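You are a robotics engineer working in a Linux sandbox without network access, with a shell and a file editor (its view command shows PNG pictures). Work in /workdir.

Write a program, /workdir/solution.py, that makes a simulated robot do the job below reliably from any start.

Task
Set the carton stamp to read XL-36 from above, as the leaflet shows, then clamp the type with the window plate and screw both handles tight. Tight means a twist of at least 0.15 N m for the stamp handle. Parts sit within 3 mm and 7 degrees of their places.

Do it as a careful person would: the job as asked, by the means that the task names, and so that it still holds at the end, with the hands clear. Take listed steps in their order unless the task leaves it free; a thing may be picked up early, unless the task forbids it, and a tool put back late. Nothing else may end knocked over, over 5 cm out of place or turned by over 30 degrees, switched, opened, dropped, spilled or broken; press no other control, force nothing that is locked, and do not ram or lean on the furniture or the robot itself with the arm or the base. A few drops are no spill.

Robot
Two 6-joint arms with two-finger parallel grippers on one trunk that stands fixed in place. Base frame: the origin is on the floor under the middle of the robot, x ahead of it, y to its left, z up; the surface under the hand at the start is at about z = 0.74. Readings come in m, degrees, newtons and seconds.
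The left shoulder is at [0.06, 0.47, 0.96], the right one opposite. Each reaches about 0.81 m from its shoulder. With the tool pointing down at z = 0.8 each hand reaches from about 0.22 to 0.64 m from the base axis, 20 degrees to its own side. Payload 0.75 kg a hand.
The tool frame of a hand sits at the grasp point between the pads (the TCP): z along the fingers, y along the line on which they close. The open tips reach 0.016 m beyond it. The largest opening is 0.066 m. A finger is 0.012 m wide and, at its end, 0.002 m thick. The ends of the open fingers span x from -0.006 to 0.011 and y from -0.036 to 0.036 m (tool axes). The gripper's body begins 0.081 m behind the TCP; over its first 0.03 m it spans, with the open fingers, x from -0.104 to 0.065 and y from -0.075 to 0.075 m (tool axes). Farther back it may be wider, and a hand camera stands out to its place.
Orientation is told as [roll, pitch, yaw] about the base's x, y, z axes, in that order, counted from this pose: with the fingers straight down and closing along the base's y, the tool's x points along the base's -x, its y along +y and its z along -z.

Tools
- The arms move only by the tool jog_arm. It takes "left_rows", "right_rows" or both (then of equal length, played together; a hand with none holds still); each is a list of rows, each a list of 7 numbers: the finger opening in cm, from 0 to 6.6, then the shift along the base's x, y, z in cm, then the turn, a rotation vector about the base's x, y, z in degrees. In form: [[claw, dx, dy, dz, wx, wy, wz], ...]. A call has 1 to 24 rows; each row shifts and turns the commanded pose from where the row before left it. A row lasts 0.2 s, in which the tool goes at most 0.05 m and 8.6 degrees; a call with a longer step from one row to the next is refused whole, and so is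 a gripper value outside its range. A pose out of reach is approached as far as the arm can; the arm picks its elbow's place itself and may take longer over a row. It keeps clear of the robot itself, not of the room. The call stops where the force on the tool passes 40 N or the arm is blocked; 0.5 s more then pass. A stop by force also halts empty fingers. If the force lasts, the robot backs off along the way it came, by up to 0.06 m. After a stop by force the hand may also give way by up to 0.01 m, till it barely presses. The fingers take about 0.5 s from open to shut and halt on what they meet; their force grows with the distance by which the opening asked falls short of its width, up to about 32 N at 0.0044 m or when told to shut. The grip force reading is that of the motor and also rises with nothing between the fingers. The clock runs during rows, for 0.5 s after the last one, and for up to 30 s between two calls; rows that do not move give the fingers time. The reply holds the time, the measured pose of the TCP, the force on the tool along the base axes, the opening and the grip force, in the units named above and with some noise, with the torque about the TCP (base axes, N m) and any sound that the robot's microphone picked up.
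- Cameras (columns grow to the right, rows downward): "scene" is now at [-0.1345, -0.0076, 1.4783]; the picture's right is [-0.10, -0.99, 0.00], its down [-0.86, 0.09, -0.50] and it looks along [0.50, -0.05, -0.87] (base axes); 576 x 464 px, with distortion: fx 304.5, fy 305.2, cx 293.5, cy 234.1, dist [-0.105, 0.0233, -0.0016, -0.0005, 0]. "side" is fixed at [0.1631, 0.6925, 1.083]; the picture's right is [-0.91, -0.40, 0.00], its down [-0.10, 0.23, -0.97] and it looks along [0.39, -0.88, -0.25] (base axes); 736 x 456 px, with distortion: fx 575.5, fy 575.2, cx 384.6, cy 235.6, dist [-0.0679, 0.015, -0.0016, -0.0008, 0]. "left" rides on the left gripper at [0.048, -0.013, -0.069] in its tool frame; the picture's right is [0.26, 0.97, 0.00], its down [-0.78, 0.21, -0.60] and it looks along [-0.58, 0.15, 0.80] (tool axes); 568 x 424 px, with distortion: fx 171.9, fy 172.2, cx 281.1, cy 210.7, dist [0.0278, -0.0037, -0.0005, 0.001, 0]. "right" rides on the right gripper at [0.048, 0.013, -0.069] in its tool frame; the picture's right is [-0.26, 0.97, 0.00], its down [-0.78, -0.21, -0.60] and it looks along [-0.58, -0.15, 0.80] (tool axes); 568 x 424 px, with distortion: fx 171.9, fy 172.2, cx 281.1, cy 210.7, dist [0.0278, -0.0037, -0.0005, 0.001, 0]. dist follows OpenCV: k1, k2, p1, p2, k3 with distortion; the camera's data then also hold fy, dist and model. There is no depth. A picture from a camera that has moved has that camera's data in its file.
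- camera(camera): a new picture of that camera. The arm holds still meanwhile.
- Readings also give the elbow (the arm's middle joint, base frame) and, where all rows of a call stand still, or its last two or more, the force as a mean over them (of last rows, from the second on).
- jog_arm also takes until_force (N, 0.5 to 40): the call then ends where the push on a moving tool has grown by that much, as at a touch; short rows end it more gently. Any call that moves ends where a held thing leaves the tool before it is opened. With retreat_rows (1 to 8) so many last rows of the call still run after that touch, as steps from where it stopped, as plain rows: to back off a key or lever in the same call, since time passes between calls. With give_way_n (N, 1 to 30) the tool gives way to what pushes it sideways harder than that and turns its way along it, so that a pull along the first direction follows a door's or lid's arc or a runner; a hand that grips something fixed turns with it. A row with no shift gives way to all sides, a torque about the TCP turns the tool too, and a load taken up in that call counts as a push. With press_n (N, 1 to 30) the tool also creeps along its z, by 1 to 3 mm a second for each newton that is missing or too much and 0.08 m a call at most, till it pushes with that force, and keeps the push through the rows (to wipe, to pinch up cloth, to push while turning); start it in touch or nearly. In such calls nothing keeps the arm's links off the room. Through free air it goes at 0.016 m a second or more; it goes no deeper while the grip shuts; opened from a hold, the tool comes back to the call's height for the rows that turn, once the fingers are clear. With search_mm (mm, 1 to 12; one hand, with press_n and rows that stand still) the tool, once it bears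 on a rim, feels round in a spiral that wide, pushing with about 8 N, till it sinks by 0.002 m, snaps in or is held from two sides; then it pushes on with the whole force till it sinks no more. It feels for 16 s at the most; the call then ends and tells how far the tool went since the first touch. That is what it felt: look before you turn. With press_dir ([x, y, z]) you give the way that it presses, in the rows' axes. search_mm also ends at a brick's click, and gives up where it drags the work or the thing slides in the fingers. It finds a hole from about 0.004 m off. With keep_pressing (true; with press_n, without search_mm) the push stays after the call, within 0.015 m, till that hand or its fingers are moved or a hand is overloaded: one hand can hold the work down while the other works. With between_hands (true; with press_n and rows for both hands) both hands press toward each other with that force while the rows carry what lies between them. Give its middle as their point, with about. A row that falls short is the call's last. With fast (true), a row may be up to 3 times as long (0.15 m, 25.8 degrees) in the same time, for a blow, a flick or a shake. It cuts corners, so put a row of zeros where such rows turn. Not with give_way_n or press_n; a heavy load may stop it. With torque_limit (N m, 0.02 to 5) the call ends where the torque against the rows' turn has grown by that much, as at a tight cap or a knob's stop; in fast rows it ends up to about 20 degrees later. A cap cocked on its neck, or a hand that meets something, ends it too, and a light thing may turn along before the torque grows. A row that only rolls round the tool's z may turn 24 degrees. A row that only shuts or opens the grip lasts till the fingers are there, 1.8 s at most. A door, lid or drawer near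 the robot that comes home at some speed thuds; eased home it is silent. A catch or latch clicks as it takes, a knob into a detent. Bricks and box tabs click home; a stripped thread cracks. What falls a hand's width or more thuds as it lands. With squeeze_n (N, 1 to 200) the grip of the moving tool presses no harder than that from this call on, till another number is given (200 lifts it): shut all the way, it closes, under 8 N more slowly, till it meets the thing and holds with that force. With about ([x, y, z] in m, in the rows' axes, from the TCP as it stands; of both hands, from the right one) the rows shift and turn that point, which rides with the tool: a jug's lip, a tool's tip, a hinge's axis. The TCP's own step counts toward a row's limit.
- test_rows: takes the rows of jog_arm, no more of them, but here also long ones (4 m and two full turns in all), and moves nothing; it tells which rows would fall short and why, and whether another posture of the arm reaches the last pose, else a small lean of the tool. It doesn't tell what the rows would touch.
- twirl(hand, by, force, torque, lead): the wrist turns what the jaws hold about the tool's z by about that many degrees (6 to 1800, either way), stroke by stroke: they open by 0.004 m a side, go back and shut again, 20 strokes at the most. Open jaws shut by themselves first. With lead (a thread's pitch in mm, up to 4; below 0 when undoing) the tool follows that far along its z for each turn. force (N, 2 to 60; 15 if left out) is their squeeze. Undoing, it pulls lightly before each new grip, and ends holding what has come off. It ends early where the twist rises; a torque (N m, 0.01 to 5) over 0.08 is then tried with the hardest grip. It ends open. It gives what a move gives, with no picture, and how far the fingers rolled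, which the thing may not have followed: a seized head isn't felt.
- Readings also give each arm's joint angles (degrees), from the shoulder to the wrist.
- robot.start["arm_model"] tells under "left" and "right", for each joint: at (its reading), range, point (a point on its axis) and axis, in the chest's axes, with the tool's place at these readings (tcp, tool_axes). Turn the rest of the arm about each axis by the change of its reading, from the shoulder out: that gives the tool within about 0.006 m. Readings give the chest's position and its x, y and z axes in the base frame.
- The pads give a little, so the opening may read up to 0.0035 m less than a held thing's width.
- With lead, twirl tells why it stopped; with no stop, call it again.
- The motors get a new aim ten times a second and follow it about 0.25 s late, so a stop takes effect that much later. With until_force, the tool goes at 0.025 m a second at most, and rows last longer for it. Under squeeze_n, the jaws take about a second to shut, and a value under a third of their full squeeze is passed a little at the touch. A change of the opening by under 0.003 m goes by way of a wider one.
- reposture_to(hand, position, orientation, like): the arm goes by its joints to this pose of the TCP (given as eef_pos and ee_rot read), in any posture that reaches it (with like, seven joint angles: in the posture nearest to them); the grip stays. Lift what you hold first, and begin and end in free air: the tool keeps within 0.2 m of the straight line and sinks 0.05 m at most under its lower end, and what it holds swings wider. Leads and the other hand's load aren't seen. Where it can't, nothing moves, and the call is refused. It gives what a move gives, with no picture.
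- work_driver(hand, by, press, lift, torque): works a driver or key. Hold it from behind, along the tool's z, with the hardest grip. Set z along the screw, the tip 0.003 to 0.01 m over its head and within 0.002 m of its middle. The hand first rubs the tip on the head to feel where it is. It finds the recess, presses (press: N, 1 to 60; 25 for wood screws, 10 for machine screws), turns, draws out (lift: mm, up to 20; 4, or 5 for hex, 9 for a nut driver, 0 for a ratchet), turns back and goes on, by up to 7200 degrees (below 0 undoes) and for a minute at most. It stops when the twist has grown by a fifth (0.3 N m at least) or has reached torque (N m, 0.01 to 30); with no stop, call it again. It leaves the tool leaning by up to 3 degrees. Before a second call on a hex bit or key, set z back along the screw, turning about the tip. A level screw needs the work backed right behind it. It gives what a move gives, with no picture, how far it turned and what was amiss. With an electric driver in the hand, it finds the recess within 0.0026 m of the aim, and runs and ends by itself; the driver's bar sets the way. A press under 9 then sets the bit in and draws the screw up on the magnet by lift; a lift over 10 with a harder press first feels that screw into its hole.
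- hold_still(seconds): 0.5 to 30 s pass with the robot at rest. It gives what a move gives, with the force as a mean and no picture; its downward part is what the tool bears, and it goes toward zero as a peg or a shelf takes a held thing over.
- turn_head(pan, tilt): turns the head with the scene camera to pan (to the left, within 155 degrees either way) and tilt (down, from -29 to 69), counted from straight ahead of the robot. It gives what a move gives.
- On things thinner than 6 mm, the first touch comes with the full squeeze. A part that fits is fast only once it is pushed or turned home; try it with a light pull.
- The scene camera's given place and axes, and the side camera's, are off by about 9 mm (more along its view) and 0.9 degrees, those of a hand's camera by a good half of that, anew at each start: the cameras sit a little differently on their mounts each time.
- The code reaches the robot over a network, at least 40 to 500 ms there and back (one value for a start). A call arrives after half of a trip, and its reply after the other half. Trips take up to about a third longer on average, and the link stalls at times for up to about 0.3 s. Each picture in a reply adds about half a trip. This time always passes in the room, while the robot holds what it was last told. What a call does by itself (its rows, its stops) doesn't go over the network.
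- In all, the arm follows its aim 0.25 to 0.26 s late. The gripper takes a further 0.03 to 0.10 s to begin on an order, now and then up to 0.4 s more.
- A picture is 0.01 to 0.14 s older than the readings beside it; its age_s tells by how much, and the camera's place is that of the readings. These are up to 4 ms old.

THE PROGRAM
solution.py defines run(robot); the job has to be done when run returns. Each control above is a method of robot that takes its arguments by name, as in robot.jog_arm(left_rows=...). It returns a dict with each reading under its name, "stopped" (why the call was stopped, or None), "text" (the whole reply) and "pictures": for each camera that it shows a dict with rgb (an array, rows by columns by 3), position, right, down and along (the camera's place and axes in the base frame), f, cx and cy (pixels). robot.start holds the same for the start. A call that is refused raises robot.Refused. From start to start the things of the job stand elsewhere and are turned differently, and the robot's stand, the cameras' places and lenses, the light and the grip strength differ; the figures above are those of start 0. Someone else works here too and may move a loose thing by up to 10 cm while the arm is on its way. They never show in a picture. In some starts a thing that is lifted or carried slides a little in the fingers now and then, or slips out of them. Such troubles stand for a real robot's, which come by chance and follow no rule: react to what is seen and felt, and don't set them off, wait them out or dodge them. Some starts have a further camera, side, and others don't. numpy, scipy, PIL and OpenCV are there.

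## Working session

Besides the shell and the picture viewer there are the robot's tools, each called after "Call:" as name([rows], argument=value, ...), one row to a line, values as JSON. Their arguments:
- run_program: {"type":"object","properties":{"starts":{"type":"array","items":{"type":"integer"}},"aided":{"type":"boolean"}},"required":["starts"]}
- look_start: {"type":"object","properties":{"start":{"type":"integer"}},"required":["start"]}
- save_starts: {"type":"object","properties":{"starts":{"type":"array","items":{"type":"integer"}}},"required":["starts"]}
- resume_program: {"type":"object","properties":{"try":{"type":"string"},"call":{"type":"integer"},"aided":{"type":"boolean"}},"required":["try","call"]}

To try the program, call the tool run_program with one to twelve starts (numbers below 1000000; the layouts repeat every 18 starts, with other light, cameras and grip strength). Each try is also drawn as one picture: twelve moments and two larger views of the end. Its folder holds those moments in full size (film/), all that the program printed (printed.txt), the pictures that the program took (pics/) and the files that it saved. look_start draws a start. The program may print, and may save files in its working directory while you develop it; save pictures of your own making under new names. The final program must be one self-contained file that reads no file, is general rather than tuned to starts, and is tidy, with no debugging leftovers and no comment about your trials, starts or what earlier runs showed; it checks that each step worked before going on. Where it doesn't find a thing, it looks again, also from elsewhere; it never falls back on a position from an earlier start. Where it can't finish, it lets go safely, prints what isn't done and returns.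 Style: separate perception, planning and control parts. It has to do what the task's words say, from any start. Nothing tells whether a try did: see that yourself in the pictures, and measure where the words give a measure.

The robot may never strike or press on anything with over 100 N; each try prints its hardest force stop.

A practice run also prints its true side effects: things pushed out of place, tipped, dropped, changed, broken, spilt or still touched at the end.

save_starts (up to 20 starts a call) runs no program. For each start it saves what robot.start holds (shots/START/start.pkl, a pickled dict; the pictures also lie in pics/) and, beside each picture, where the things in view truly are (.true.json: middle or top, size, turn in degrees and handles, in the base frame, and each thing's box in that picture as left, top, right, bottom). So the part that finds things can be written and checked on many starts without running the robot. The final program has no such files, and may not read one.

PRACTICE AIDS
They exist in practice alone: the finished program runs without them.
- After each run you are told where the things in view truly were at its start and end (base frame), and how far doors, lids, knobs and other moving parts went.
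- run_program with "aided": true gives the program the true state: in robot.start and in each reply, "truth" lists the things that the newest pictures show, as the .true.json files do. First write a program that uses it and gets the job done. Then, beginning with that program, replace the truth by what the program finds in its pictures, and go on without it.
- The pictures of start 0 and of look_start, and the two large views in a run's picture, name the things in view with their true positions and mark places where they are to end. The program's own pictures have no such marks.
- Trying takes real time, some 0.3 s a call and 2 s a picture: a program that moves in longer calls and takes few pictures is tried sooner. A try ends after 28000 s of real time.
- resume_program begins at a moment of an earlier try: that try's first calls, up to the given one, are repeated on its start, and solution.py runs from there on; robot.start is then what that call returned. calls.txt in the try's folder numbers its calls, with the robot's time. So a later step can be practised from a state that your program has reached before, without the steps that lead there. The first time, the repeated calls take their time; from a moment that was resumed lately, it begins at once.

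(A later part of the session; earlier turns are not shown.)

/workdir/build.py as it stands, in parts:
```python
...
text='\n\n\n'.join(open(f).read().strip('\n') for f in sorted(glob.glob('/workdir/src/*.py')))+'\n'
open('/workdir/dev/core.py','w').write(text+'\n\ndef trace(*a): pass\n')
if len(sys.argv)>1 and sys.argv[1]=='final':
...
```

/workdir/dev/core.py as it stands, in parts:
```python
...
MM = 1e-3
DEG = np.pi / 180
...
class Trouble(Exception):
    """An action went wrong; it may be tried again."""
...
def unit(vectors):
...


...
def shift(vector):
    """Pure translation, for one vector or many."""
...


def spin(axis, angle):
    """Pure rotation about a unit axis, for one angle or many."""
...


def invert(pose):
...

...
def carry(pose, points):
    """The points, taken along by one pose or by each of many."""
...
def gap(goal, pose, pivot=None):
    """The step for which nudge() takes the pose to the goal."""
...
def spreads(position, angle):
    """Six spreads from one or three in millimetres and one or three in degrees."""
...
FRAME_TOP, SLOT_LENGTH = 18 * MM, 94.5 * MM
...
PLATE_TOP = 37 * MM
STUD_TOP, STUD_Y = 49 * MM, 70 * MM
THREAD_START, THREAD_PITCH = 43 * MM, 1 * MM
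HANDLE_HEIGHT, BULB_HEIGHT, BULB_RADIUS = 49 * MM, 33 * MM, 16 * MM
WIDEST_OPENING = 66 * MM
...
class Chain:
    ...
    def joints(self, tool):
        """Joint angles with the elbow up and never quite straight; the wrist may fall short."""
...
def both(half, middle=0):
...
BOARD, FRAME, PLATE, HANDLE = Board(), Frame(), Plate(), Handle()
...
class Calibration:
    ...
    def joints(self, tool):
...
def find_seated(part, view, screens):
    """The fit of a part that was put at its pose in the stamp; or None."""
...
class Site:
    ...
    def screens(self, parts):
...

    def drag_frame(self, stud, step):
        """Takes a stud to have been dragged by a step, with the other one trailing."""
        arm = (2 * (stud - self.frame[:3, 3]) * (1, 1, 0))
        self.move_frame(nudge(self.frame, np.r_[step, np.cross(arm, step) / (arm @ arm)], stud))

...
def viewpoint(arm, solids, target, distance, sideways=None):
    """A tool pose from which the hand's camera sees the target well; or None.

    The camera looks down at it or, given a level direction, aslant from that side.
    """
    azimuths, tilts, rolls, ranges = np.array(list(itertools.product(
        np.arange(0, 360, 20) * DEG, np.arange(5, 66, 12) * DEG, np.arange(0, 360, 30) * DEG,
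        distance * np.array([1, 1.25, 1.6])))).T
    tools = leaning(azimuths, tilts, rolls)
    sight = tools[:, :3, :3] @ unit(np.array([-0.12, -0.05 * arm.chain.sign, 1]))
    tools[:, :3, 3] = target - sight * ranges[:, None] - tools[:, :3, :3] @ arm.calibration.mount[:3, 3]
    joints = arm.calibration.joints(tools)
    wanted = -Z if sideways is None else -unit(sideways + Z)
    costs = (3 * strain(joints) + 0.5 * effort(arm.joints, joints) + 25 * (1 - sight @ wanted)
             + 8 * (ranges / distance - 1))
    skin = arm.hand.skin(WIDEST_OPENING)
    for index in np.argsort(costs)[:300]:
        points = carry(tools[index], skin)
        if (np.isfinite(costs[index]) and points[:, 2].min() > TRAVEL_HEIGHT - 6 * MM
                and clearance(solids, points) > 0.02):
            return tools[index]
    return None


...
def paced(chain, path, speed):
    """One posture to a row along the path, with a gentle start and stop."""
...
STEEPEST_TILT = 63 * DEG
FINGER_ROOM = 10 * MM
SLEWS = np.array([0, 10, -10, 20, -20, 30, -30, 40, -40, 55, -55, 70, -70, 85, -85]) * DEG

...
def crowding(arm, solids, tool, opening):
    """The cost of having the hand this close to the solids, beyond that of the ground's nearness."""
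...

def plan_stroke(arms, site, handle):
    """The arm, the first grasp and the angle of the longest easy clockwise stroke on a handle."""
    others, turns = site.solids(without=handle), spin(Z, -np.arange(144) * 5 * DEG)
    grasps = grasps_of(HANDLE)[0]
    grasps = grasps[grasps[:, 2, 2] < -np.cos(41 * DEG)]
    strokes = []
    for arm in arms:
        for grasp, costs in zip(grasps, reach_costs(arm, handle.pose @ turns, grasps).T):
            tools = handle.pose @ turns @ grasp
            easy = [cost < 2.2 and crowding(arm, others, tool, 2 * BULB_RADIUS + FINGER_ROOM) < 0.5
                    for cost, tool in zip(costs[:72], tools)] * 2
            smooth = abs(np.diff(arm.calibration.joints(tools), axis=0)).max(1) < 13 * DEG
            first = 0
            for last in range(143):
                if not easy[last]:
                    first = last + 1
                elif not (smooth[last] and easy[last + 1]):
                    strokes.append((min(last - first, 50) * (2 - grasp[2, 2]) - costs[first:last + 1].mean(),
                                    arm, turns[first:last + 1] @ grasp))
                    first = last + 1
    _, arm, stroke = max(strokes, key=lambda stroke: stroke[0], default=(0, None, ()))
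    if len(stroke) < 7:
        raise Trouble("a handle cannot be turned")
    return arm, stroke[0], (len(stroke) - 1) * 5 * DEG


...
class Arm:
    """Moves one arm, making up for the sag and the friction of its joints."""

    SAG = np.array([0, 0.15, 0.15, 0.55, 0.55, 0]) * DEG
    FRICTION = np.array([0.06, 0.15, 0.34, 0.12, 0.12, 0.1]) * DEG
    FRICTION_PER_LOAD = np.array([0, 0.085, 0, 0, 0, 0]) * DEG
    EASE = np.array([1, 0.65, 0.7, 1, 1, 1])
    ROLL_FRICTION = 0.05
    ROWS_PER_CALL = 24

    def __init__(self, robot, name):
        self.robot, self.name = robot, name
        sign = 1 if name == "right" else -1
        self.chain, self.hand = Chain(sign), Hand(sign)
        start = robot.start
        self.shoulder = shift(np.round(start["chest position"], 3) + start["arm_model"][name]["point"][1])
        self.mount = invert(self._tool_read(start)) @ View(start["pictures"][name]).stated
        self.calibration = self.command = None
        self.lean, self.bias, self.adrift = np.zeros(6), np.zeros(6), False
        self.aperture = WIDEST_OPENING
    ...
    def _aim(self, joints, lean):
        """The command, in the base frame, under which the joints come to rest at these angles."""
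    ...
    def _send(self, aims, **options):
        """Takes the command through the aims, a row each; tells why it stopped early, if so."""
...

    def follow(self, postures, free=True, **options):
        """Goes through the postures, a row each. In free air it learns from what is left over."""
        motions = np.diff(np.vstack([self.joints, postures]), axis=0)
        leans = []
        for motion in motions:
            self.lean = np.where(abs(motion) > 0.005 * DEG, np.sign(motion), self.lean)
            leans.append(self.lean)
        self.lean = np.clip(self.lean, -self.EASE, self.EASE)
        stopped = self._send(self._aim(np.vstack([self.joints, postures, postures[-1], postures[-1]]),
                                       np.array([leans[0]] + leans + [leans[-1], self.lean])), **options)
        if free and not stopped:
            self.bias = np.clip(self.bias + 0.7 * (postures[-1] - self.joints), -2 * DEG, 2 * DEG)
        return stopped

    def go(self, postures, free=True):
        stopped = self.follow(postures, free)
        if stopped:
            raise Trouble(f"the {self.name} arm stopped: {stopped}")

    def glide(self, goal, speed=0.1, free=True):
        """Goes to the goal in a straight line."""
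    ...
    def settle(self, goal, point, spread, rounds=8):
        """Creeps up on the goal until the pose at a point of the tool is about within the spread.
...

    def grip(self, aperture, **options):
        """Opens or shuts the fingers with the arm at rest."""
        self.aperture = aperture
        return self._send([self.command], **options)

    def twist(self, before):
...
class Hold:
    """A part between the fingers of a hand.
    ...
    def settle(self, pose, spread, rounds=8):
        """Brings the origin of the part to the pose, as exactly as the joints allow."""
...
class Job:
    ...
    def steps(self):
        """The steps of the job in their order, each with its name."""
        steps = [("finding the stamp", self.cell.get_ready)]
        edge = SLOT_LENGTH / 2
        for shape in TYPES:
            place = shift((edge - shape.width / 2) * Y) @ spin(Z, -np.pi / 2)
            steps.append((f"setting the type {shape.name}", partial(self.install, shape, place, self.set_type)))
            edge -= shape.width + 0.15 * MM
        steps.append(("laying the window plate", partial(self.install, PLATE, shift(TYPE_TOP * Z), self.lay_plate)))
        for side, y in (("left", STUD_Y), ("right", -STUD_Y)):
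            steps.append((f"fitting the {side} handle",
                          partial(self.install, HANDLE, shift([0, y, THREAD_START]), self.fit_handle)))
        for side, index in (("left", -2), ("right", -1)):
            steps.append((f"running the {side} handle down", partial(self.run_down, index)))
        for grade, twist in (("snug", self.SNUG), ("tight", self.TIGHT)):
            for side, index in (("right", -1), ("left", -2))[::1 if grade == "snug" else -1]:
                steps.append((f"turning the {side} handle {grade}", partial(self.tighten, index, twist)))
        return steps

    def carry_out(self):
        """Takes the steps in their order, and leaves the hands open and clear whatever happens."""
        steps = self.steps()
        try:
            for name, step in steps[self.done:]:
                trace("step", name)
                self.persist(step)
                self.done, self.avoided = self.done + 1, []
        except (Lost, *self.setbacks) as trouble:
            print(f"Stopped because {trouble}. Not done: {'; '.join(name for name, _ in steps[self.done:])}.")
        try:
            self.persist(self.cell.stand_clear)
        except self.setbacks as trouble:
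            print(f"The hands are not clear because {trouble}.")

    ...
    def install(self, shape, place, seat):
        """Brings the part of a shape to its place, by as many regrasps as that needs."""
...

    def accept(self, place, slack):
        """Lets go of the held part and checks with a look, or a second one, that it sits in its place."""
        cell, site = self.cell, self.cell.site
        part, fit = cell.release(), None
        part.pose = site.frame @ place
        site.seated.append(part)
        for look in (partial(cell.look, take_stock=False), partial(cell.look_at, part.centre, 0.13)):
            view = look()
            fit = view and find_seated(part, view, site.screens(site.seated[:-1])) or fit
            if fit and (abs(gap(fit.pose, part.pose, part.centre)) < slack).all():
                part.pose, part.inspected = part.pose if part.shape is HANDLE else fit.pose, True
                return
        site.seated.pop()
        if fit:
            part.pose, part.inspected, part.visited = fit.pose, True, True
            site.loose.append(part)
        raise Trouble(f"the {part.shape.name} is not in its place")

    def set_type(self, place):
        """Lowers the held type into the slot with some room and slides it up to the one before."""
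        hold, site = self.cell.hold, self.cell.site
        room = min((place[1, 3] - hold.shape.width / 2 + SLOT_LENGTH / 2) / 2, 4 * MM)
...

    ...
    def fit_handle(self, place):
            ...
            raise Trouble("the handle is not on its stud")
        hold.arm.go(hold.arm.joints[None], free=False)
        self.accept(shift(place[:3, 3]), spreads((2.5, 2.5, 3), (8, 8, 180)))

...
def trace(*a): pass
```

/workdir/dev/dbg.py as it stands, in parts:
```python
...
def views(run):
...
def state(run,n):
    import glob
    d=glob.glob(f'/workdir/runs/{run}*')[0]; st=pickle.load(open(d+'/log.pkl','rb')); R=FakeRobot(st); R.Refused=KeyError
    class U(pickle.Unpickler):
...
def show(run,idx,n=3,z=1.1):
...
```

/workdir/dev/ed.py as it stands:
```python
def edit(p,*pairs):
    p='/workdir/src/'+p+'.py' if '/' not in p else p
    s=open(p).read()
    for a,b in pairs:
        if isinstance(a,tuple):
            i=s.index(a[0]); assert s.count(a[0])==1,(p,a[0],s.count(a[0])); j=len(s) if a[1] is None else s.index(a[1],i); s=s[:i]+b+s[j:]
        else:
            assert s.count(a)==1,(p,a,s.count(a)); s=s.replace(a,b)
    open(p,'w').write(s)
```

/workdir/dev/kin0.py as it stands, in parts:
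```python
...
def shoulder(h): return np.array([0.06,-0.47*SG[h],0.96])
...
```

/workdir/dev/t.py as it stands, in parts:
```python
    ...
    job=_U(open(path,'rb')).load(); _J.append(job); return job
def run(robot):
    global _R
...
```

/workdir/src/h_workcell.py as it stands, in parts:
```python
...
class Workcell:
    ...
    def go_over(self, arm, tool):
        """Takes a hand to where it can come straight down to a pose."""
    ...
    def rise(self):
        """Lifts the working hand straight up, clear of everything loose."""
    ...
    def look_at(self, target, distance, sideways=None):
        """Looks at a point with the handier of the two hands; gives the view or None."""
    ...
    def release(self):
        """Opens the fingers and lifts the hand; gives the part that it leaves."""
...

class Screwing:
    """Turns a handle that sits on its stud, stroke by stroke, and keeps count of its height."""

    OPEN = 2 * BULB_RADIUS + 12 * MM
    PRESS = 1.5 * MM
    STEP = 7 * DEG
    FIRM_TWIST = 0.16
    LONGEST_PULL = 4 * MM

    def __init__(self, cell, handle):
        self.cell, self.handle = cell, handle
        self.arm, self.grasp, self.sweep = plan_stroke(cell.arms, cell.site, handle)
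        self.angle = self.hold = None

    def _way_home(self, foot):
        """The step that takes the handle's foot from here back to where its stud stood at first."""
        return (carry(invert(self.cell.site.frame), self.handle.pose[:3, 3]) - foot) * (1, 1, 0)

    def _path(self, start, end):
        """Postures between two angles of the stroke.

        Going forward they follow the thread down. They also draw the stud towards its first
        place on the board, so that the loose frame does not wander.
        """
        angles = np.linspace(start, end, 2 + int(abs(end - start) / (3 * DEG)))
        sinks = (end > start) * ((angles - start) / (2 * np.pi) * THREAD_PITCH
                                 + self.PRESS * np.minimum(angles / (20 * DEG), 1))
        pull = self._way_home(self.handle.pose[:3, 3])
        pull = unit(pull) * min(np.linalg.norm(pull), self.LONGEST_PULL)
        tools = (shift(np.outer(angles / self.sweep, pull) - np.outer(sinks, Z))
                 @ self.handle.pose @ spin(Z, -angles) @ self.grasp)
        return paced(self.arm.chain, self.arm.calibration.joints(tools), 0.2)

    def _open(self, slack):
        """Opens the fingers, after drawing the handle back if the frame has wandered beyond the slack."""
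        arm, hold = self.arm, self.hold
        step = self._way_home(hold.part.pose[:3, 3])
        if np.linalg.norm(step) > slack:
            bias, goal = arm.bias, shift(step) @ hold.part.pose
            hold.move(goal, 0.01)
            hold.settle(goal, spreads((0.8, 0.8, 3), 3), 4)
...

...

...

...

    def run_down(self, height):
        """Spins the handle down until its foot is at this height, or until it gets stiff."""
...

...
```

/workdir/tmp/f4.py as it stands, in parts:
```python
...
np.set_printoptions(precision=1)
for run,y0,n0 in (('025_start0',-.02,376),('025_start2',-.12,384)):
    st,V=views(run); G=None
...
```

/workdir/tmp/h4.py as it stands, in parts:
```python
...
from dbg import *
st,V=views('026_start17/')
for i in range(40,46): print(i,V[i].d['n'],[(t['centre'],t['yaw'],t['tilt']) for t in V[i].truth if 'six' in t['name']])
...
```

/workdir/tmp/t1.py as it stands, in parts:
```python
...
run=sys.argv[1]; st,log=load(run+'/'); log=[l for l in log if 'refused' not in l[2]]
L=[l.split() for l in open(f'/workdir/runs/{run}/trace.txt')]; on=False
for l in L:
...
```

```bash
cd /workdir && python tmp/m4.py 027_start10 278 389 363 | cut -c1-170; python tmp/m4.py 027_start10 404 416 405 2>&1 | cut -c1-170 | tail -14; for s in 1 4 5 6 9 11 12; do python tmp/t1.py 027_start$s | cut -c1-230; done
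```

```text
363 l 1 cmd [  36.1   67.9   22.7   22.5  112.6 -143.4] read-cmd [ -4.9  -6.2  14.4  13.  -36.9  59.5] tool [ 2.1 73.9 79.1] F [ 4. -2.  2.] 
364 l 22 cmd [ 39.8  42.9  73.2  15.4  33.1 -15.9] read-cmd [  9.3  17.7 -33.9 -40.   40.6  98.9] tool [ 2.2 74.9 76. ] F [ 2. -2.  2.] 
365 camera
366 l 4 cmd [ 39.8  42.8  73.   14.6  33.  -15.2] read-cmd [  9.3  17.8 -34.1 -39.4  40.9  98.6] tool [ 3.3 74.6 78.5] F [ 4. -4.  1.] 
367 l 1 cmd [ 39.8  42.8  73.   14.6  33.  -15.2] read-cmd [  9.4  17.9 -34.3 -39.4  41.   98.6] tool [ 2.8 73.7 78.5] F [-0.  1. -0.] 
368 l 22 cmd [  36.1   67.7   22.7   21.9  112.2 -143.3] read-cmd [ -4.8  -6.   14.3  12.9 -37.   59.7] tool [ 4.2 74.  78.6] F [10. -7.  3.] 
369 l 7 cmd [  36.4   66.5   22.7   21.4  111.3 -143.6] read-cmd [ -4.9  -6.9  18.5  13.5 -38.9  58.4] tool [ 1.6 74.3 78.3] F [ 6. -5. -3.] 
370 l 4 cmd [  36.3   67.5   22.7   22.9  111.5 -142.9] read-cmd [ -5.   -8.7  20.3  13.1 -39.7  57.3] tool [-1.  75.2 78.7] F [ 6. -3. -0.] 
371 l 4 cmd [  36.5   67.8   22.7   22.4  111.2 -142.1] read-cmd [ -5.2  -9.6  21.6  13.7 -40.7  57.3] tool [-0.3 75.4 78.2] F [17. -9.  5.] 
372 l 4 cmd [  36.8   67.8   22.7   21.9  110.7 -142.4] read-cmd [ -5.4 -10.3  22.8  14.  -41.1  57.3] tool [-0.8 75.7 78.8] F [11. -5.  4.] 
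373 l 4 cmd [  37.1   67.7   22.7   21.5  110.3 -142.5] read-cmd [ -5.5 -10.4  23.1  14.1 -41.   57.2] tool [-1.6 74.9 78.8] F [ 7. -2.  4.] 
374 l 4 cmd [  36.    66.8   22.7   21.6  109.7 -142.6] read-cmd [ -4.5  -9.9  24.3  14.3 -41.6  56.8] tool [-0.8 75.7 77.1] F [ 17. -10.   1.] 
375 l 1 cmd [  36.    66.8   22.7   21.6  109.7 -142.6] read-cmd [ -4.5 -10.   24.3  14.2 -41.6  55.9] tool [-0.5 75.8 78. ] F [ 0.  0. -2.] 
376 l 22 cmd [ 40.5  42.5  73.5  12.9  32.5 -12.3] read-cmd [  9.   18.7 -36.  -38.3  43.   96.7] tool [ 1.5 74.  80.5] F [-1.  2.  2.] 
377 camera
378 l 4 cmd [ 40.6  42.4  73.9  12.   32.7 -10.9] read-cmd [  8.9  19.2 -36.6 -37.2  43.4  95.6] tool [-0.1 75.5 76.9] F [ 7. -8.  1.] 
379 l 4 cmd [ 40.6  42.3  73.7  11.9  33.  -10.9] read-cmd [  8.9  19.3 -36.4 -37.1  43.1  95.6] tool [-0.1 75.5 76.9] F [ 2. -3.  1.] 
380 l 4 cmd [ 40.6  42.2  73.6  11.4  33.1 -10.5] read-cmd [  8.9  19.4 -36.2 -36.8  43.   95.3] tool [ 0.1 76.1 76.7] F [  8. -10.   0.] 
381 l 1 cmd [ 40.6  42.2  73.6  11.4  33.1 -10.5] read-cmd [  9.   19.3 -36.1 -36.8  42.9  95.3] tool [-0.5 75.2 77.2] F [-4.  7. -0.] 
382 l 22 cmd [  36.    67.7   22.7   22.8  111.8 -141.6] read-cmd [ -4.6  -7.7  18.1  12.1 -38.6  58.4] tool [ 0.4 75.9 76.1] F [-13.   8.   1.] 
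383 l 7 cmd [  36.4   67.7   22.7   22.   111.4 -142.4] read-cmd [ -5.   -7.6  17.9  13.  -38.2  58.8] tool [ 0.8 75.4 76.3] F [13. -6.  6.] 
384 l 4 cmd [  36.6   68.4   22.7   22.4  111.9 -141.7] read-cmd [ -5.1  -8.5  18.1  12.3 -38.9  58.4] tool [ 0.8 75.2 76.9] F [-16.  11.   4.] 
385 l 4 cmd [  36.6   69.2   22.7   23.7  112.4 -141.7] read-cmd [ -5.5  -8.6  17.3  12.2 -38.5  58. ] tool [ 0.6 75.8 75.7] F [-13.  10.   8.] 
386 l 4 cmd [  37.    69.2   22.7   22.9  112.1 -140.7] read-cmd [ -5.6  -9.3  18.5  12.3 -39.4  58.4] tool [ 0.5 75.2 75.5] F [12. -4. 11.] 
387 l 4 cmd [  37.3   69.1   22.7   22.4  111.6 -140.9] read-cmd [ -5.7  -9.5  18.9  12.4 -39.4  58.5] tool [ 0.3 74.4 75.9] F [12. -3. 12.] 
388 l 4 cmd [  35.9   67.2   22.7   22.2  111.2 -141.7] read-cmd [ -4.4  -8.3  20.5  13.1 -40.1  58.3] tool [-0.2 75.  75.5] F [ 19. -12.  -1.] 
389 l 1 cmd [  35.9   67.2   22.7   22.2  111.2 -141.7] read-cmd [ -4.4  -8.3  20.6  13.  -40.2  57.3] tool [-0.1 75.4 74.8] F [14. -7. -2.] 
Traceback (most recent call last):
  File "/workdir/tmp/m4.py", line 5, in <module>
    job=state(run,n0); cell=job.cell; arms={a.name:a for a in cell.arms}
  File "/workdir/dev/dbg.py", line 66, in state
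    return U(open(f'{d}/state_{n}.pkl','rb')).load()
             ~~~~^^^^^^^^^^^^^^^^^^^^^^^^^^^
FileNotFoundError: [Errno 2] No such file or directory: '/workdir/runs/027_start10/state_404.pkl'

 right snug: [ 42 46 F-2 ] -0.01 -0.09 0.03 -0.04 -0.06 -0.05 -0.03 -0.05 0.03 -0.02 -0.00 0.06 0.05 0.07 0.08 0.19 
 left snug: [ 42 184 F-2 ] -0.05 -0.16 -0.14 -0.22 -0.10 -0.04 0.03 [ 311 185 F-2 ] -0.08 -0.05 -0.01 -0.16 -0.10 0.00 0.16 [ 224 185 F-2 ] -0.04 0.03 0.00 0.15 0.30 
 left tight: [ 167 185 F-2 ] 0.23 0.32 0.14 -0.06 -0.10 0.16 0.28 0.11 -0.10 0.09 0.38 0.16 
 right tight: [ 163 185 F-2 ] 0.04 0.29 0.29 0.26 0.17 0.14 0.41 0.27 [('stamp han', 72.0), ('stamp han', 93.0)]

 right snug: [ 24 47 F-1 ] -0.08 -0.03 -0.05 -0.10 -0.06 -0.10 -0.11 -0.09 -0.02 -0.03 -0.01 0.01 [ 24 244 F-1 ] -0.04 -0.01 0.04 0.04 0.08 0.14 
 left snug: [ 24 164 F-1 ] -0.05 -0.10 -0.13 -0.12 -0.05 -0.03 -0.03 0.03 0.09 [ 259 164 F-1 ] -0.13 -0.03 -0.10 -0.11 0.01 0.04 0.08 0.18 
 left tight: [ 174 165 F-2 ] 0.11 0.16 0.25 0.32 0.27 -0.16 0.11 0.36 0.16 -0.01 0.02 0.36 
 right tight: [ 172 165 F-1 ] 0.46 0.41 [('stamp han', 73.0), ('stamp han', 80.0)]

 right snug: [ 108 313 F0 ] -0.01 -0.08 -0.01 -0.04 -0.08 -0.06 -0.05 -0.02 -0.00 0.00 0.00 0.02 [ 108 149 F0 ] 0.03 0.05 0.06 0.10 0.19 
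 left snug: [ 109 81 F-1 ] -0.16 -0.03 -0.03 -0.16 -0.14 0.00 -0.02 -0.08 0.03 [ 344 81 F-1 ] -0.02 -0.07 -0.01 -0.06 -0.09 0.21 0.30 
 left tight: [ 255 81 F-2 ] 0.37 0.04 0.12 0.37 0.32 
 right tight: [ 254 80 F-1 ] 0.44 0.30 [('stamp han', 162.0), ('stamp han', -12.0)]

 right snug: [ 90 111 F-2 ] 0.01 -0.03 -0.01 -0.04 -0.02 -0.01 -0.07 -0.07 -0.06 -0.03 -0.03 0.01 0.01 0.05 [ 90 275 F-2 ] 0.04 0.14 0.23 
 left snug: [ 90 235 F-2 ] -0.05 -0.10 -0.20 -0.04 0.04 -0.11 0.06 0.09 0.09 [ 325 234 F-1 ] -0.12 -0.10 -0.12 0.05 0.02 0.25 
 left tight: [ 243 235 F-1 ] 0.12 0.39 0.46 
 right tight: [ 239 234 F-1 ] 0.10 0.39 0.28 [('stamp han', 147.0), ('stamp han', 139.0)]

 right snug: [ 57 243 F1 ] -0.12 -0.08 -0.12 -0.15 -0.01 -0.14 -0.11 -0.07 0.00 -0.04 -0.09 [ 57 93 F1 ] 0.01 -0.00 0.01 0.02 0.01 0.12 0.18 
 left snug: [ 57 5 F1 ] -0.15 -0.22 -0.05 -0.03 -0.09 -0.04 0.07 0.05 0.04 0.05 [ 281 5 F0 ] 0.03 0.25 
 left tight: [ 254 5 F0 ] 0.12 0.19 0.16 0.18 0.30 0.14 0.51 
 right tight: [ 211 5 F0 ] 0.23 0.50 [('stamp han', -86.0), ('stamp han', 120.0)]

 right snug: [ 150 218 F-1 ] -0.05 -0.05 -0.04 -0.04 -0.08 -0.08 -0.03 -0.04 0.00 0.01 -0.02 -0.04 0.05 0.04 [ 150 20 F-1 ] 0.06 0.11 0.22 
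 left snug: [ 149 341 F-2 ] -0.06 0.01 -0.19 -0.14 -0.09 -0.04 0.08 0.00 0.10 0.04 [ 16 342 F-2 ] 0.00 0.04 0.02 -0.09 -0.02 0.14 0.22 
 left tight: [ 283 342 F-1 ] 0.33 0.37 
 right tight: [ 283 342 F-1 ] 0.40 0.25 [('stamp han', -167.0), ('stamp han', -109.0)]

 right snug: [ 315 182 F0 ] -0.01 -0.07 -0.04 -0.19 -0.07 -0.10 -0.15 -0.16 -0.08 -0.15 -0.08 -0.05 [ 316 16 F0 ] -0.06 -0.06 -0.08 -0.13 -0.15 -0.11 -0.02 -0.03 0.09 0.14 
 left snug: [ 315 242 F0 ] -0.05 -0.10 -0.09 -0.00 -0.14 -0.00 0.17 -0.02 0.09 [ 191 243 F0 ] -0.06 -0.11 -0.05 -0.04 0.04 0.32 
 left tight: [ 112 242 F0 ] 0.07 0.01 0.33 0.40 
 right tight: [ 112 243 F-1 ] 0.12 0.18 0.46 [('stamp han', 20.0), ('stamp han', 150.0)]
```

```bash
cd /workdir && cat > tmp/w2.py <<'E'
import sys,glob; sys.path.insert(0,'/workdir/dev')
from dbg import *
np.set_printoptions(precision=1)
run=sys.argv[1]; st,V=views(run+'/'); y0=[t for t in st['truth'] if t['name']=='stamp board'][0]['centre'][1]; O=np.array([.52,y0,.751])
for i in range(int(sys.argv[2]),min(len(V),int(sys.argv[3]))):
    v=V[i]; F=v.d['frame']
    print(i,v.d['n'],'est',np.r_[F[:2,3]/MM,np.degrees(np.arctan2(F[1,0],F[0,0]))],*[(t['name'][6:8],((np.array(t['centre'])-O)/MM).round(0).tolist(),t['yaw'],t.get('tilt','')) for t in v.truth if t['name'] in('stamp handle','stamp frame')])
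E
python tmp/w2.py 027_start10 82 88; python - <<'E'
import sys; sys.path.insert(0,'/workdir/dev')
from dbg import *
show('027_start10/',[84,85,86],3,0.9)
E
```

```text
82 365 est [ 3.3  4.5 -0.6] ('ha', [5.0, 74.0, 63.0], -66.0, 0) ('ha', [4.0, -66.0, 67.0], 15.0, 0) ('fr', [4.0, 4.0, 24.0], -90.0, 0)
83 377 est [1.4 5.9 1.2] ('ha', [1.0, 75.0, 62.0], 160.0, 0) ('ha', [4.0, -65.0, 67.0], 18.0, 0) ('fr', [2.0, 5.0, 24.0], -89.0, 0)
84 394 est [3.1 6.5 1.2] ('ha', [1.0, 76.0, 62.0], 26.0, 0) ('ha', [4.0, -64.0, 67.0], 17.0, 0) ('fr', [3.0, 6.0, 24.0], -89.0, 0)
85 404 est [2.8 6.2 1.2] ('ha', [1.0, 76.0, 62.0], 26.0, 0) ('ha', [4.0, -64.0, 67.0], 17.0, 0) ('fr', [3.0, 6.0, 24.0], -89.0, 0)
86 416 est [ 0.6 -0.  -0.7] ('ha', [1.0, 76.0, 62.0], 26.0, 0) ('ha', [-109.0, -77.0, 15.0], -87.0, 78) ('fr', [3.0, 6.0, 24.0], -89.0, 0)
87 424 est [ 0.6 -0.  -0.7] ('ha', [1.0, 76.0, 62.0], 26.0, 0) ('ha', [-109.0, -77.0, 15.0], -87.0, 78) ('fr', [3.0, 6.0, 24.0], -89.0, 0)
```

View /workdir/tmp/a.png

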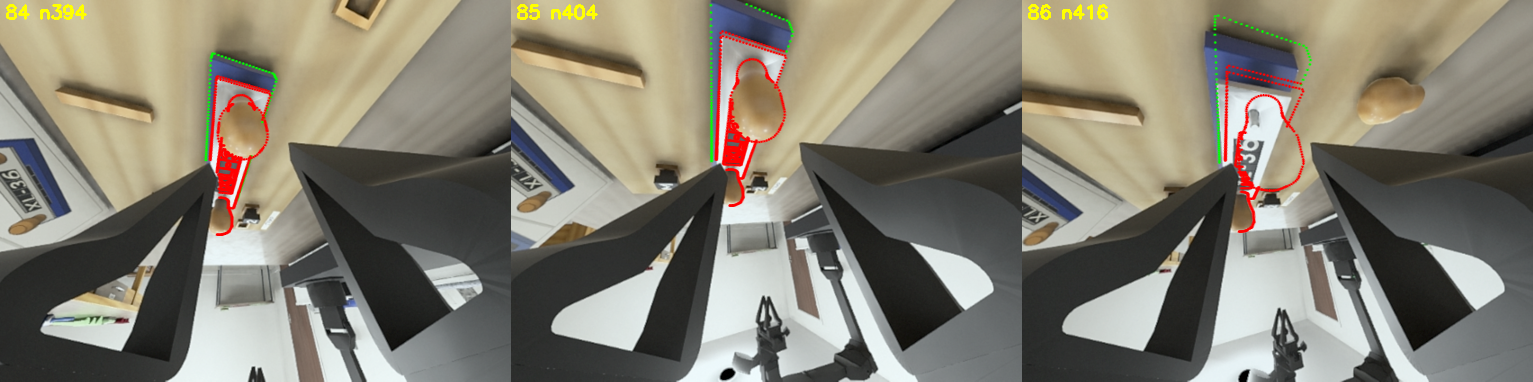

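```bash
cd /workdir && ls runs/027_start10 | grep state | tr '\n' ' ' | tail -c 200; python tmp/m4.py 027_start10 390 415 393 2>&1 | cut -c1-170; for s in 1 4 5 6; do echo == $s; grep -B5 -A1 mishap runs/027_start$s/trace.txt | cut -c1-140; done
```

```text
278.pkl state_38.pkl state_390.pkl state_400.pkl state_420.pkl state_426.pkl state_434.pkl state_441.pkl state_450.pkl state_457.pkl state_468.pkl state_474.pkl state_65.pkl state_80.pkl state_99.pkl 393 r 20 cmd [ 34.4  59.9  26.6  17.6  89.3 -86.3] read-cmd [-0.   3.2 -4.3 -0.6  2.8  0.5] tool [  4.  -64.5 121.8] F [-11.  -6.   1.] 
394 camera
395 r 9 cmd [ 34.5  60.2  32.   18.   82.3 -88.1] read-cmd [-0.1  3.1 -1.6 -0.3  1.4  0.3] tool [  4.3 -61.7  77.9] F [-4. -4. -4.] 
396 r 4 cmd [ 34.5  60.5  30.3  17.6  83.7 -87.8] read-cmd [-0.1  2.7 -0.9 -0.1  0.5  0.1] tool [  6.4 -60.9  84.1] F [ 9.  7. -2.] 
397 r 4 cmd [ 34.5  60.5  30.4  17.9  84.2 -87.8] read-cmd [-0.1  2.8 -2.3 -0.3  1.5  0.4] tool [  5.5 -61.1  89.9] F [13. 10.  0.] 
398 r 4 cmd [ 34.5  61.1  29.3  18.   84.7 -88.1] read-cmd [-0.1  2.6 -2.4 -0.3  1.5  0.5] tool [  6.6 -59.9  92.2] F [10.  7.  1.] 
399 r 4 cmd [ 34.5  61.8  28.2  17.6  85.2 -87.6] read-cmd [-0.1  2.5 -1.3 -0.2  0.8  0.1] tool [  6.7 -61.   85.6] F [15. 11. -0.] 
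400 r 4 cmd [ 34.5  61.9  28.1  17.9  85.7 -87.5] read-cmd [-0.1  2.5 -2.5 -0.2  1.8  0.1] tool [  5.3 -60.7  91.7] F [-7. -4.  1.] 
401 r 1 cmd [ 34.5  61.9  28.1  17.9  85.7 -87.5] read-cmd [-0.1  2.4 -2.9 -0.2  2.1  0. ] tool [  5.7 -60.4  94.8] F [-17. -11.   1.] 
402 r 6 cmd [ 34.5  59.1  25.2  18.   89.8 -86.7] read-cmd [-0.1  4.1 -3.5 -0.1  2.2  0.6] tool [  3.8 -60.9 124.7] F [18. 12. -1.] 
403 r 6 cmd [ 29.5  58.6  29.5  32.8  87.4 -92.1] read-cmd [ 0.1  3.8 -2.5 -0.5  1.4  0.6] tool [  7.7 -62.8 124.7] F [17. 10. -3.] 
404 camera
405 r 10 cmd [ 29.7  60.4  35.8  33.1  81.5 -95.6] read-cmd [-0.1  2.1 -1.1 -0.4  0.9  0.2] tool [  4.5 -64.1  83.8] F [9. 5. 0.] 
406 r 1 cmd [ 29.7  60.4  35.8  33.1  81.5 -95.6] read-cmd [-0.1  2.  -0.8 -0.4  0.6  0.3] tool [  4.7 -64.1  83.2] F [18.  9. -0.] 
407 r 24 cmd [ 48.9  57.5  41.8 -28.1  77.7  92.9] read-cmd [-0.   0.4  0.8  0.1 -0.5 -0.6] tool [  1.8 -64.9  89.3] F [-13. -15.   2.] 
408 r 1 cmd [ 48.9  57.2  41.9 -28.1  77.7  92.9] read-cmd [-0.   0.7  0.6  0.1 -0.4 -0.1] tool [  1.9 -64.9  89.8] F [-5. -6.  1.] 
409 r 7 cmd [ 48.7  52.6  47.6 -28.6  74.6  93.6] read-cmd [ 0.1  1.8  1.   0.3 -0.3 -0.2] tool [ -2.4 -71.   93.7] F [-3. -3. -5.] 
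410 r 4 cmd [ 48.8  52.2  49.2 -29.   72.9  94.9] read-cmd [ 0.   2.1  0.5  0.4 -0.3 -0.3] tool [ -1.3 -69.9  89.4] F [ 8. 10. -5.] 
411 r 4 cmd [ 48.8  52.2  49.2 -29.2  73.3  95.1] read-cmd [ 0.   2.   0.8  0.4 -0.7 -0.1] tool [ -1.5 -71.1  89.1] F [14. 17. -4.] 
412 r 4 cmd [ 48.9  51.4  51.  -29.   71.7  94.8] read-cmd [-0.2  2.   0.4  0.3 -0.3 -0.3] tool [ -1.7 -71.5  89.6] F [15. 17. -2.] 
413 r 1 cmd [ 48.9  51.4  51.  -29.   71.7  94.8] read-cmd [-0.2  2.   0.4  0.1 -0.3 -0.1] tool [ -1.3 -71.8  90. ] F [13. 16. -3.] 
414 r 24 cmd [ 29.3  56.7  43.2  33.2  77.7 -96.1] read-cmd [ 0.2  1.  -0.1 -0.4  0.3  0.5] tool [ -0.2 -68.9  89. ] F [-10.  -6.   1.] 
415 r 1 cmd [ 29.3  56.4  43.3  33.2  77.7 -96.1] read-cmd [ 0.2  1.2 -0.2 -0.4  0.5  0.5] tool [ -0.6 -69.1  90.1] F [-15.  -8.   0.] 
== 1
 327   605 turn 7.2 z 42.32 twist 0.03 29.9 
 328   606 turn 6.8 z 42.30 twist -0.10 29.9 
 329   610 turn 48.8 z 42.16 twist 0.04 29.9 
 332   616 frame 0.46/27 0.91/55 [-0.3  0.2  0.2]
 332   616 look 70 r True [-0.1 -0.3 -0.1  0.   0.  -0. ]
 337   623 mishap something keeps the fingers from a handle
 344   637 frame 0.66/76 0.85/96 [-0.2 -0.3 -0.3]
== 4
 272   520 aligned [-0.1  0.1 -1.  -0.2 -0.3 -0.5]
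 273   522 lowered [ 1.5  0.8 -0.9  0.4 -0.3 -0. ]
 274   522 frame 0.84/63 0.83/62 [ 0. -0.  0.]
 274   522 look 62 r True [-0.4  0.2 -0.1 -0.  -0.1 -0. ]
 274   522 held handle 0.70/31 0.92/38 [-1.6 -0.1  0.4 -0.3  5.8  0.4] True
 274   522 mishap the handle sits badly in the fingers
 277   528 frame 0.65/22 0.88/29 [ 0.7 -0.8 -0.6]
== 5
  65   124 look 13 r True [-0.  -0.1  0.2  0.1  0.1  0.1]
  67   130 frame 0.61/29 0.70/33 [ 0.7  1.  -0.3]
  67   130 look 14 r True [ 0.1  0.3 -0.1 -0.  -0.   0. ]
  69   134 look 15 r True [0.2 0.2 0.5 0.1 0.  0. ]
  71   137 look 16 r True [ 0.  -0.1 -0.  -0.   0.  -0.1]
  71   137 mishap the L is out of reach
  75   142 look 17 r True [ 0.   0.1  0.   0.   0.  -0.1]
== 6
 186   375 look 42 r True [-0.3 -0.1  0.  -0.  -0.  -0.1]
 186   375 move plate right True [120.1 -70.3  12.7] True [-0.3 -0.3 35. ]
 189   387 frame 0.92/35 0.96/35 [ 0.5  0.7 -0.1]
 189   387 look 43 r True [-0.4  0.3  0.1 -0.  -0.1 -0.1]
 193   395 at grasp [ 1.7  0.   5.4  0.4 -0.2 -0.2]
 193   395 mishap something keeps the fingers from the plate
 195   398 move plate right True [120.3 -70.5  12.9] True [-0.3 -0.3 35. ]
--
 451   948 turn 6.7 z 39.12 twist -0.09 29.8 
 452   949 turn 7.1 z 39.10 twist -0.06 29.8 
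 453   954 turn 67.6 z 38.91 twist 0.01 29.8 
 457   962 frame 0.51/67 0.80/106 [ 0.2  0.3 -0.8]
 457   962 look 85 r True [-0.2  0.1  0.3 -0.   0.  -0.1]
 457   962 mishap the right hand does not get to its place
 462   970 frame 0.76/160 0.78/166 [-0.   0.1  0.1]
```

```bash
cd /workdir && cat > tmp/s7.py <<'E'
import sys,glob; sys.path.insert(0,'/workdir/dev')
from dbg import *
import re
src=open('/workdir/dev/core.py').read(); fn=src[src.index('def plan_stroke'):src.index('# ====',src.index('def plan_stroke'))]
for run in ['027_start10','027_start1','027_start5','026_start3','026_start8','026_start17','026_start7','025_start2']:
    L=[l for l in open(f'runs/{run}/trace.txt') if 'step running the left' in l]; job=state(run,int(L[0].split()[0])); cell=job.cell
    print(run,round(-cell.arms[0].calibration.shoulder[1,3]+.47,2),end=' ')
    for h in cell.site.seated[-2:]:
        print('|',end=' ')
        for lim in (0,38,42,46):
            g=dict(vars(core)); exec(fn.replace('cost < 2.2 and',f'cost < 2.2 and arm.calibration.joints(tool)[2]>{lim}*DEG and'),g)
            try:
                a,gr,sw=g['plan_stroke'](cell.arms,cell.site,h); print(f"{a.name[0]}{sw/DEG:.0f}/{np.degrees(np.arccos(-gr[2,2])):.0f}",end=' ')
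            except Trouble: print('--',end=' ')
    print()
E
time python tmp/s7.py
```

```text
027_start10 -0.02 | l135/30 l135/35 l125/30 l125/35 | r170/10 r160/15 r155/30 r150/30 Traceback (most recent call last):
  File "/workdir/tmp/s7.py", line 6, in <module>
    L=[l for l in open(f'runs/{run}/trace.txt') if 'step running the left' in l]; job=state(run,int(L[0].split()[0])); cell=job.cell
                                                                                      ~~~~~^^^^^^^^^^^^^^^^^^^^^^^^^^
  File "/workdir/dev/dbg.py", line 66, in state
    return U(open(f'{d}/state_{n}.pkl','rb')).load()
             ~~~~^^^^^^^^^^^^^^^^^^^^^^^^^^^
FileNotFoundError: [Errno 2] No such file or directory: '/workdir/runs/027_start10/state_307.pkl'

real	0m3.864s
user	0m3.782s
sys	0m0.098s
```

```bash
cd /workdir && sed -i "s#d=glob.glob(f'/workdir/runs/{run}\*')\[0\]; st=pickle#d=sorted(glob.glob(f'/workdir/runs/{run}*'))[0]; st=pickle#" dev/dbg.py && time python tmp/s7.py
```

```text
027_start10 -0.02 | l135/30 l135/35 l125/30 l125/35 | r170/10 r160/15 r155/30 r150/30 
027_start1 -0.07 | r100/35 r95/35 r90/35 l80/35 | r305/0 r305/0 r305/0 r305/0 
027_start5 -0.02 | l125/30 l125/35 l115/35 l115/35 | r170/10 r160/20 r155/30 r150/30 
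026_start3 -0.12 | r135/30 r135/35 r125/35 r115/30 | r310/0 r310/0 r310/0 r310/0 
026_start8 -0.02 | l135/30 l130/35 l125/35 l120/35 | r160/15 r150/20 r150/30 r140/25 
026_start17 -0.07 | r100/35 r100/35 r90/35 l80/35 | r310/0 r310/0 r310/0 r310/0 
026_start7 -0.07 | l105/35 l100/35 l95/35 l90/35 | r305/0 r305/0 r305/0 r305/0 
025_start2 -0.12 | r135/35 r125/30 r125/35 r115/35 | r310/0 r310/0 r310/0 r310/0 
real	0m30.724s
user	0m30.086s
sys	0m0.195s
```

```bash
cd /workdir && rm -rf tmp/src_027 && cp -r src tmp/src_027 && cat > tmp/e.py <<'E'
import sys; sys.path.insert(0,'/workdir/dev')
from ed import edit
edit('f_planner',
("FINGER_ROOM = 10 * MM\n","STEADY_ELBOW = 42 * DEG\nFINGER_ROOM = 10 * MM\n"),
("""            easy = [cost < 2.2 and crowding(arm, others, tool, 2 * BULB_RADIUS + FINGER_ROOM) < 0.5
                    for cost, tool in zip(costs[:72], tools)] * 2
            smooth = abs(np.diff(arm.calibration.joints(tools), axis=0)).max(1) < 13 * DEG
""","""            joints = arm.calibration.joints(tools)
            easy = [cost < 2.2 and elbow > STEADY_ELBOW and crowding(arm, others, tool, WIDEST_OPENING) < 0.5
                    for cost, elbow, tool in zip(costs[:72], joints[:, 2], tools)] * 2
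            smooth = abs(np.diff(joints, axis=0)).max(1) < 13 * DEG
"""))
edit('g_control',
("    ROWS_PER_CALL = 24\n","    ROWS_PER_CALL = 24\n    FULL_SQUEEZE = 200\n    LONGEST_LEAD = 22 * MM\n"),
("""    def follow(self, postures, free=True, **options):
""","""    def go(self, postures, free=True):
"""),
("""        stopped = self._send(self._aim(np.vstack([self.joints, postures, postures[-1], postures[-1]]),
                                       np.array([leans[0]] + leans + [leans[-1], self.lean])), **options)
        if free and not stopped:
            self.bias = np.clip(self.bias + 0.7 * (postures[-1] - self.joints), -2 * DEG, 2 * DEG)
        return stopped

    def go(self, postures, free=True):
        stopped = self.follow(postures, free)
        if stopped:
            raise Trouble(f"the {self.name} arm stopped: {stopped}")
""","""        stopped = self._send(self._aim(np.vstack([self.joints, postures, postures[-1], postures[-1]]),
                                       np.array([leans[0]] + leans + [leans[-1], self.lean])))
        if stopped:
            raise Trouble(f"the {self.name} arm stopped: {stopped}")
        if free:
            self.bias = np.clip(self.bias + 0.7 * (postures[-1] - self.joints), -2 * DEG, 2 * DEG)

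    def relax(self):
        \"\"\"Stops pressing on whatever the hand touches.\"\"\"
        self.lean = np.zeros(6)
        self.go(self.joints[None], free=False)
"""),
("""    def grip(self, aperture, **options):
        \"\"\"Opens or shuts the fingers with the arm at rest.\"\"\"
        self.aperture = aperture
        return self._send([self.command], **options)
""","""    def drag(self, step, point):
        \"\"\"Draws a gripped point along a level step, leading it ever more until it follows; gives its way.\"\"\"
        start, lead, way = self.tool, np.zeros(3), np.zeros(3)
        for _ in range(18):
            miss = np.linalg.norm(step - way)
            if miss < 0.5 * MM or np.linalg.norm(lead - way) > self.LONGEST_LEAD:
                break
            lead = lead + unit(step - way) * np.clip(miss, MM, 4 * MM)
            self.go(self.calibration.joints(shift(lead) @ start)[None], free=False)
            way = (carry(self.tool, point) - carry(start, point)) * (1, 1, 0)
            trace("drag", step[:2] / MM, lead[:2] / MM, (carry(self.tool, point) - carry(start, point)) / MM)
        self.relax()
        return way

    def grip(self, aperture, squeeze=FULL_SQUEEZE):
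        \"\"\"Opens or shuts the fingers with the arm at rest.\"\"\"
        self.aperture = aperture
        self._send([self.command], squeeze_n=squeeze)
"""))
edit('d_parts',
("""    def drag_frame(self, stud, step):
""","""    def handle_on(self, stud):
        \"\"\"The handle on the stud with this y in the frame; or None.\"\"\"
        return next((part for part in self.seated if part.shape is HANDLE
                     and carry(invert(self.frame), part.centre)[1] * stud > 0), None)

    def way_home(self, part):
        \"\"\"The step that undoes what the frame's wandering has done to a part in it.\"\"\"
        return carry(invert(self.frame), part.centre) - part.centre

    def drag_frame(self, stud, step):
"""))
edit('h_workcell',
(("class Screwing:",None),'''class Screwing:
    """Works on a handle that sits on its stud, stroke by stroke, and keeps count of its height.

    A light squeeze spins the handle but can neither tighten nor loosen it.
    """

    OPEN = 2 * BULB_RADIUS + 18 * MM
    LIGHT_SQUEEZE = 10
    STEP = 7 * DEG
    FIRM_TWIST = 0.16

    def __init__(self, cell, handle):
        self.cell, self.handle = cell, handle
        self.arm, self.grasp, self.sweep = plan_stroke(cell.arms, cell.site, handle)
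        self.angle = None

    def _path(self, start, end, press=0.0):
        """Postures between two angles of the stroke that press the handle down by aiming this much lower."""
        angles = np.linspace(start, end, 2 + int(abs(end - start) / (3 * DEG)))
        sinks = np.outer(press * np.minimum(angles / (20 * DEG), 1), -Z)
        tools = shift(sinks) @ self.handle.pose @ spin(Z, -angles) @ self.grasp
        return paced(self.arm.chain, self.arm.calibration.joints(tools), 0.2)

    def _take_hold(self, squeeze):
        """Grips the handle at the start of a stroke, coming from above or from the end of the last one."""
        cell, arm = self.cell, self.arm
        if self.angle is None:
            arm.aperture = self.OPEN
            cell.go_over(arm, self.handle.pose @ self.grasp)
            cell.look(take_stock=False)
            arm.glide(self.handle.pose @ self.grasp, 0.04)
        else:
            arm.grip(self.OPEN)
            arm.go(self._path(self.angle, 0))
            cell.look(take_stock=False)
        arm.settle(self.handle.pose @ self.grasp, Hold.PADS, spreads((1.2, 1.2, 1.6), 1.5), 5)
        if np.linalg.norm(gap(arm.tool, self.handle.pose @ self.grasp)[:3]) > 4.5 * MM:
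            raise Trouble("something keeps the fingers from a handle")
        arm.grip(0, squeeze)
        self.angle = 0

    def _check_hold(self):
        if abs(self.arm.opening - 2 * BULB_RADIUS + MM) > 3 * MM:
            self.handle.inspected = False
            raise Trouble("a handle is not between the fingers")

    def _turn(self, by, squeeze, press):
        """Turns the handle by this angle, or what the stroke has left; gives the twist that it takes."""
        arm = self.arm
        if self.angle is None or self.sweep - self.angle < self.STEP:
            self._take_hold(squeeze)
        self._check_hold()
        by = min(by, self.sweep - self.angle)
        path = self._path(self.angle, self.angle + by, press)
        shortly_before = path[-4] if len(path) > 3 else arm.joints
        arm.go(path, free=False)
        self.angle += by
        sunk = min(by / (2 * np.pi) * THREAD_PITCH, self.handle.pose[2, 3] - PLATE_TOP + THREAD_PITCH / 2)
        self.handle.pose = shift(-sunk * Z) @ self.handle.pose
        trace("turn", by / DEG, "z %.2f twist %.2f" % (self.handle.pose[2, 3] / MM, arm.twist(shortly_before)), arm.opening / MM, gap(arm.tool, self.handle.pose @ spin(Z, -self.angle) @ self.grasp, carry(arm.tool, Hold.PADS)) / spreads(1, 1))
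        return arm.twist(shortly_before)

    def _let_go(self):
        if self.angle is not None:
            self.arm.grip(self.OPEN)
            self.arm.adrift, self.angle = True, None
            self.cell.rise()

    def run_down(self, height):
        """Spins the handle down until its foot is at this height."""
        while self.handle.pose[2, 3] > height + 0.05 * THREAD_PITCH:
            self._turn((self.handle.pose[2, 3] - height) / THREAD_PITCH * 2 * np.pi, self.LIGHT_SQUEEZE, 5 * MM)
        self._let_go()

    def tighten(self, twist):
        """Turns the handle in small steps until it takes this twist, or stays firm while the fingers slip."""
        turn = partial(self._turn, self.STEP * (1 if twist > self.FIRM_TWIST else 2), Arm.FULL_SQUEEZE, 1.5 * MM)
        last, firm_steps = turn(), 0
        for _ in range(60):
            reading = turn()
            level, last = (last + reading) / 2, reading
            firm_steps += level > self.FIRM_TWIST
            if level > twist or reading > twist + 0.12 or firm_steps == 6:
                self._let_go()
                return
        raise Trouble("a handle does not come tight")

    def draw_home(self):
        """Draws the handle, and the stamp with it, towards where its stud stood at first."""
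        site = self.cell.site
        self._take_hold(self.LIGHT_SQUEEZE)
        self._check_hold()
        step = site.way_home(self.handle)
        site.drag_frame(self.handle.centre, self.arm.drag(unit(step) * min(np.linalg.norm(step), 8 * MM), Hold.PADS))
        self._let_go()
'''))
edit('i_job',
(("        for side, y in ((\"left\", STUD_Y)","    def carry_out"),'''        studs = {"left": STUD_Y, "right": -STUD_Y}
        steps += [(f"fitting the {side} handle", partial(self.fitted_handle, studs[side])) for side in studs]
        for side, grade, twist in (("left", "down", 0), ("right", "down", 0),
                                   ("right", "snug", self.SNUG), ("left", "snug", self.SNUG),
                                   ("left", "tight", self.TIGHT), ("right", "tight", self.TIGHT)):
            steps.append((f"screwing the {side} handle {grade}", partial(self.screw, studs[side], twist)))
        return steps + [("setting the stamp back where it stood", self.straighten)]

'''),
(("    def accept(","    def set_type"),'''    def find_in_place(self, part, slack):
        """Looks for a part of the stamp, twice if need be; gives its fit, or None, and whether it is in place."""
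        cell, site, fit = self.cell, self.cell.site, None
        for look in (partial(cell.look, take_stock=False), partial(cell.look_at, part.centre, 0.13)):
            view = look()
            others = [other for other in site.seated if other is not part]
            fit = view and find_seated(part, view, site.screens(others)) or fit
            if fit and (abs(gap(fit.pose, part.pose, part.centre)) < slack).all():
                return fit, True
        return fit, False

    def accept(self, place, slack):
        """Lets go of the held part and checks that it sits in its place."""
        site, part = self.cell.site, self.cell.release()
        part.pose = site.frame @ place
        site.seated.append(part)
        fit, in_place = self.find_in_place(part, slack)
        if fit and not (in_place and part.shape is HANDLE):
            part.pose = fit.pose
        part.inspected = part.visited = True
        if not in_place:
            site.seated.remove(part)
            site.loose += [part] if fit else []
            raise Trouble(f"the {part.shape.name} is not in its place")

'''),
("        hold.arm.go(hold.arm.joints[None], free=False)\n","        hold.arm.relax()\n"),
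(("    def run_down(","def run(robot)"),'''    def fitted_handle(self, stud):
        """The handle on a stud; one is put there if there is none yet, or none any more."""
        site = self.cell.site
        handle = site.handle_on(stud)
        if handle and not handle.inspected:
            handle.inspected = self.find_in_place(handle, np.inf)[1]
            if not handle.inspected:
                site.seated.remove(handle)
        if not site.handle_on(stud):
            self.install(HANDLE, shift([0, stud, THREAD_START]), self.fit_handle)
        return site.handle_on(stud)

    def screw(self, stud, twist):
        """Spins a handle down until it nearly meets the plate, then turns it on to the twist, if any."""
        screwing = Screwing(self.cell, self.fitted_handle(stud))
        screwing.run_down(PLATE_TOP + 0.3 * MM)
        if twist:
            screwing.tighten(twist)

    def straighten(self):
        """Undoes the wandering of the loose stamp under the strokes, by the handle that is farther off."""
        cell, site = self.cell, self.cell.site
        for _ in range(7):
            cell.look_at(carry(site.frame, FRAME_TOP * Z), 0.17)
            off = {handle: np.linalg.norm(site.way_home(handle)) for handle in map(site.handle_on, both(STUD_Y))}
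            trace("off", *[site.way_home(handle)[:2] / MM for handle in off])
            if max(off.values()) < 1.3 * MM:
                return
            Screwing(cell, max(off, key=off.get)).draw_home()


'''))
E
python tmp/e.py && python build.py dev/t.py 027_start10 278 && grep -n "follow(\|\.hold\b" src/h_workcell.py | tail -3; grep -n "follow(" src/*.py
```

```text
229:            if self.hold:
230:                self.last_seen[self.hold.shape] = self.hold.part.centre * (1, 1, 0)
231:                self.hold = None
```

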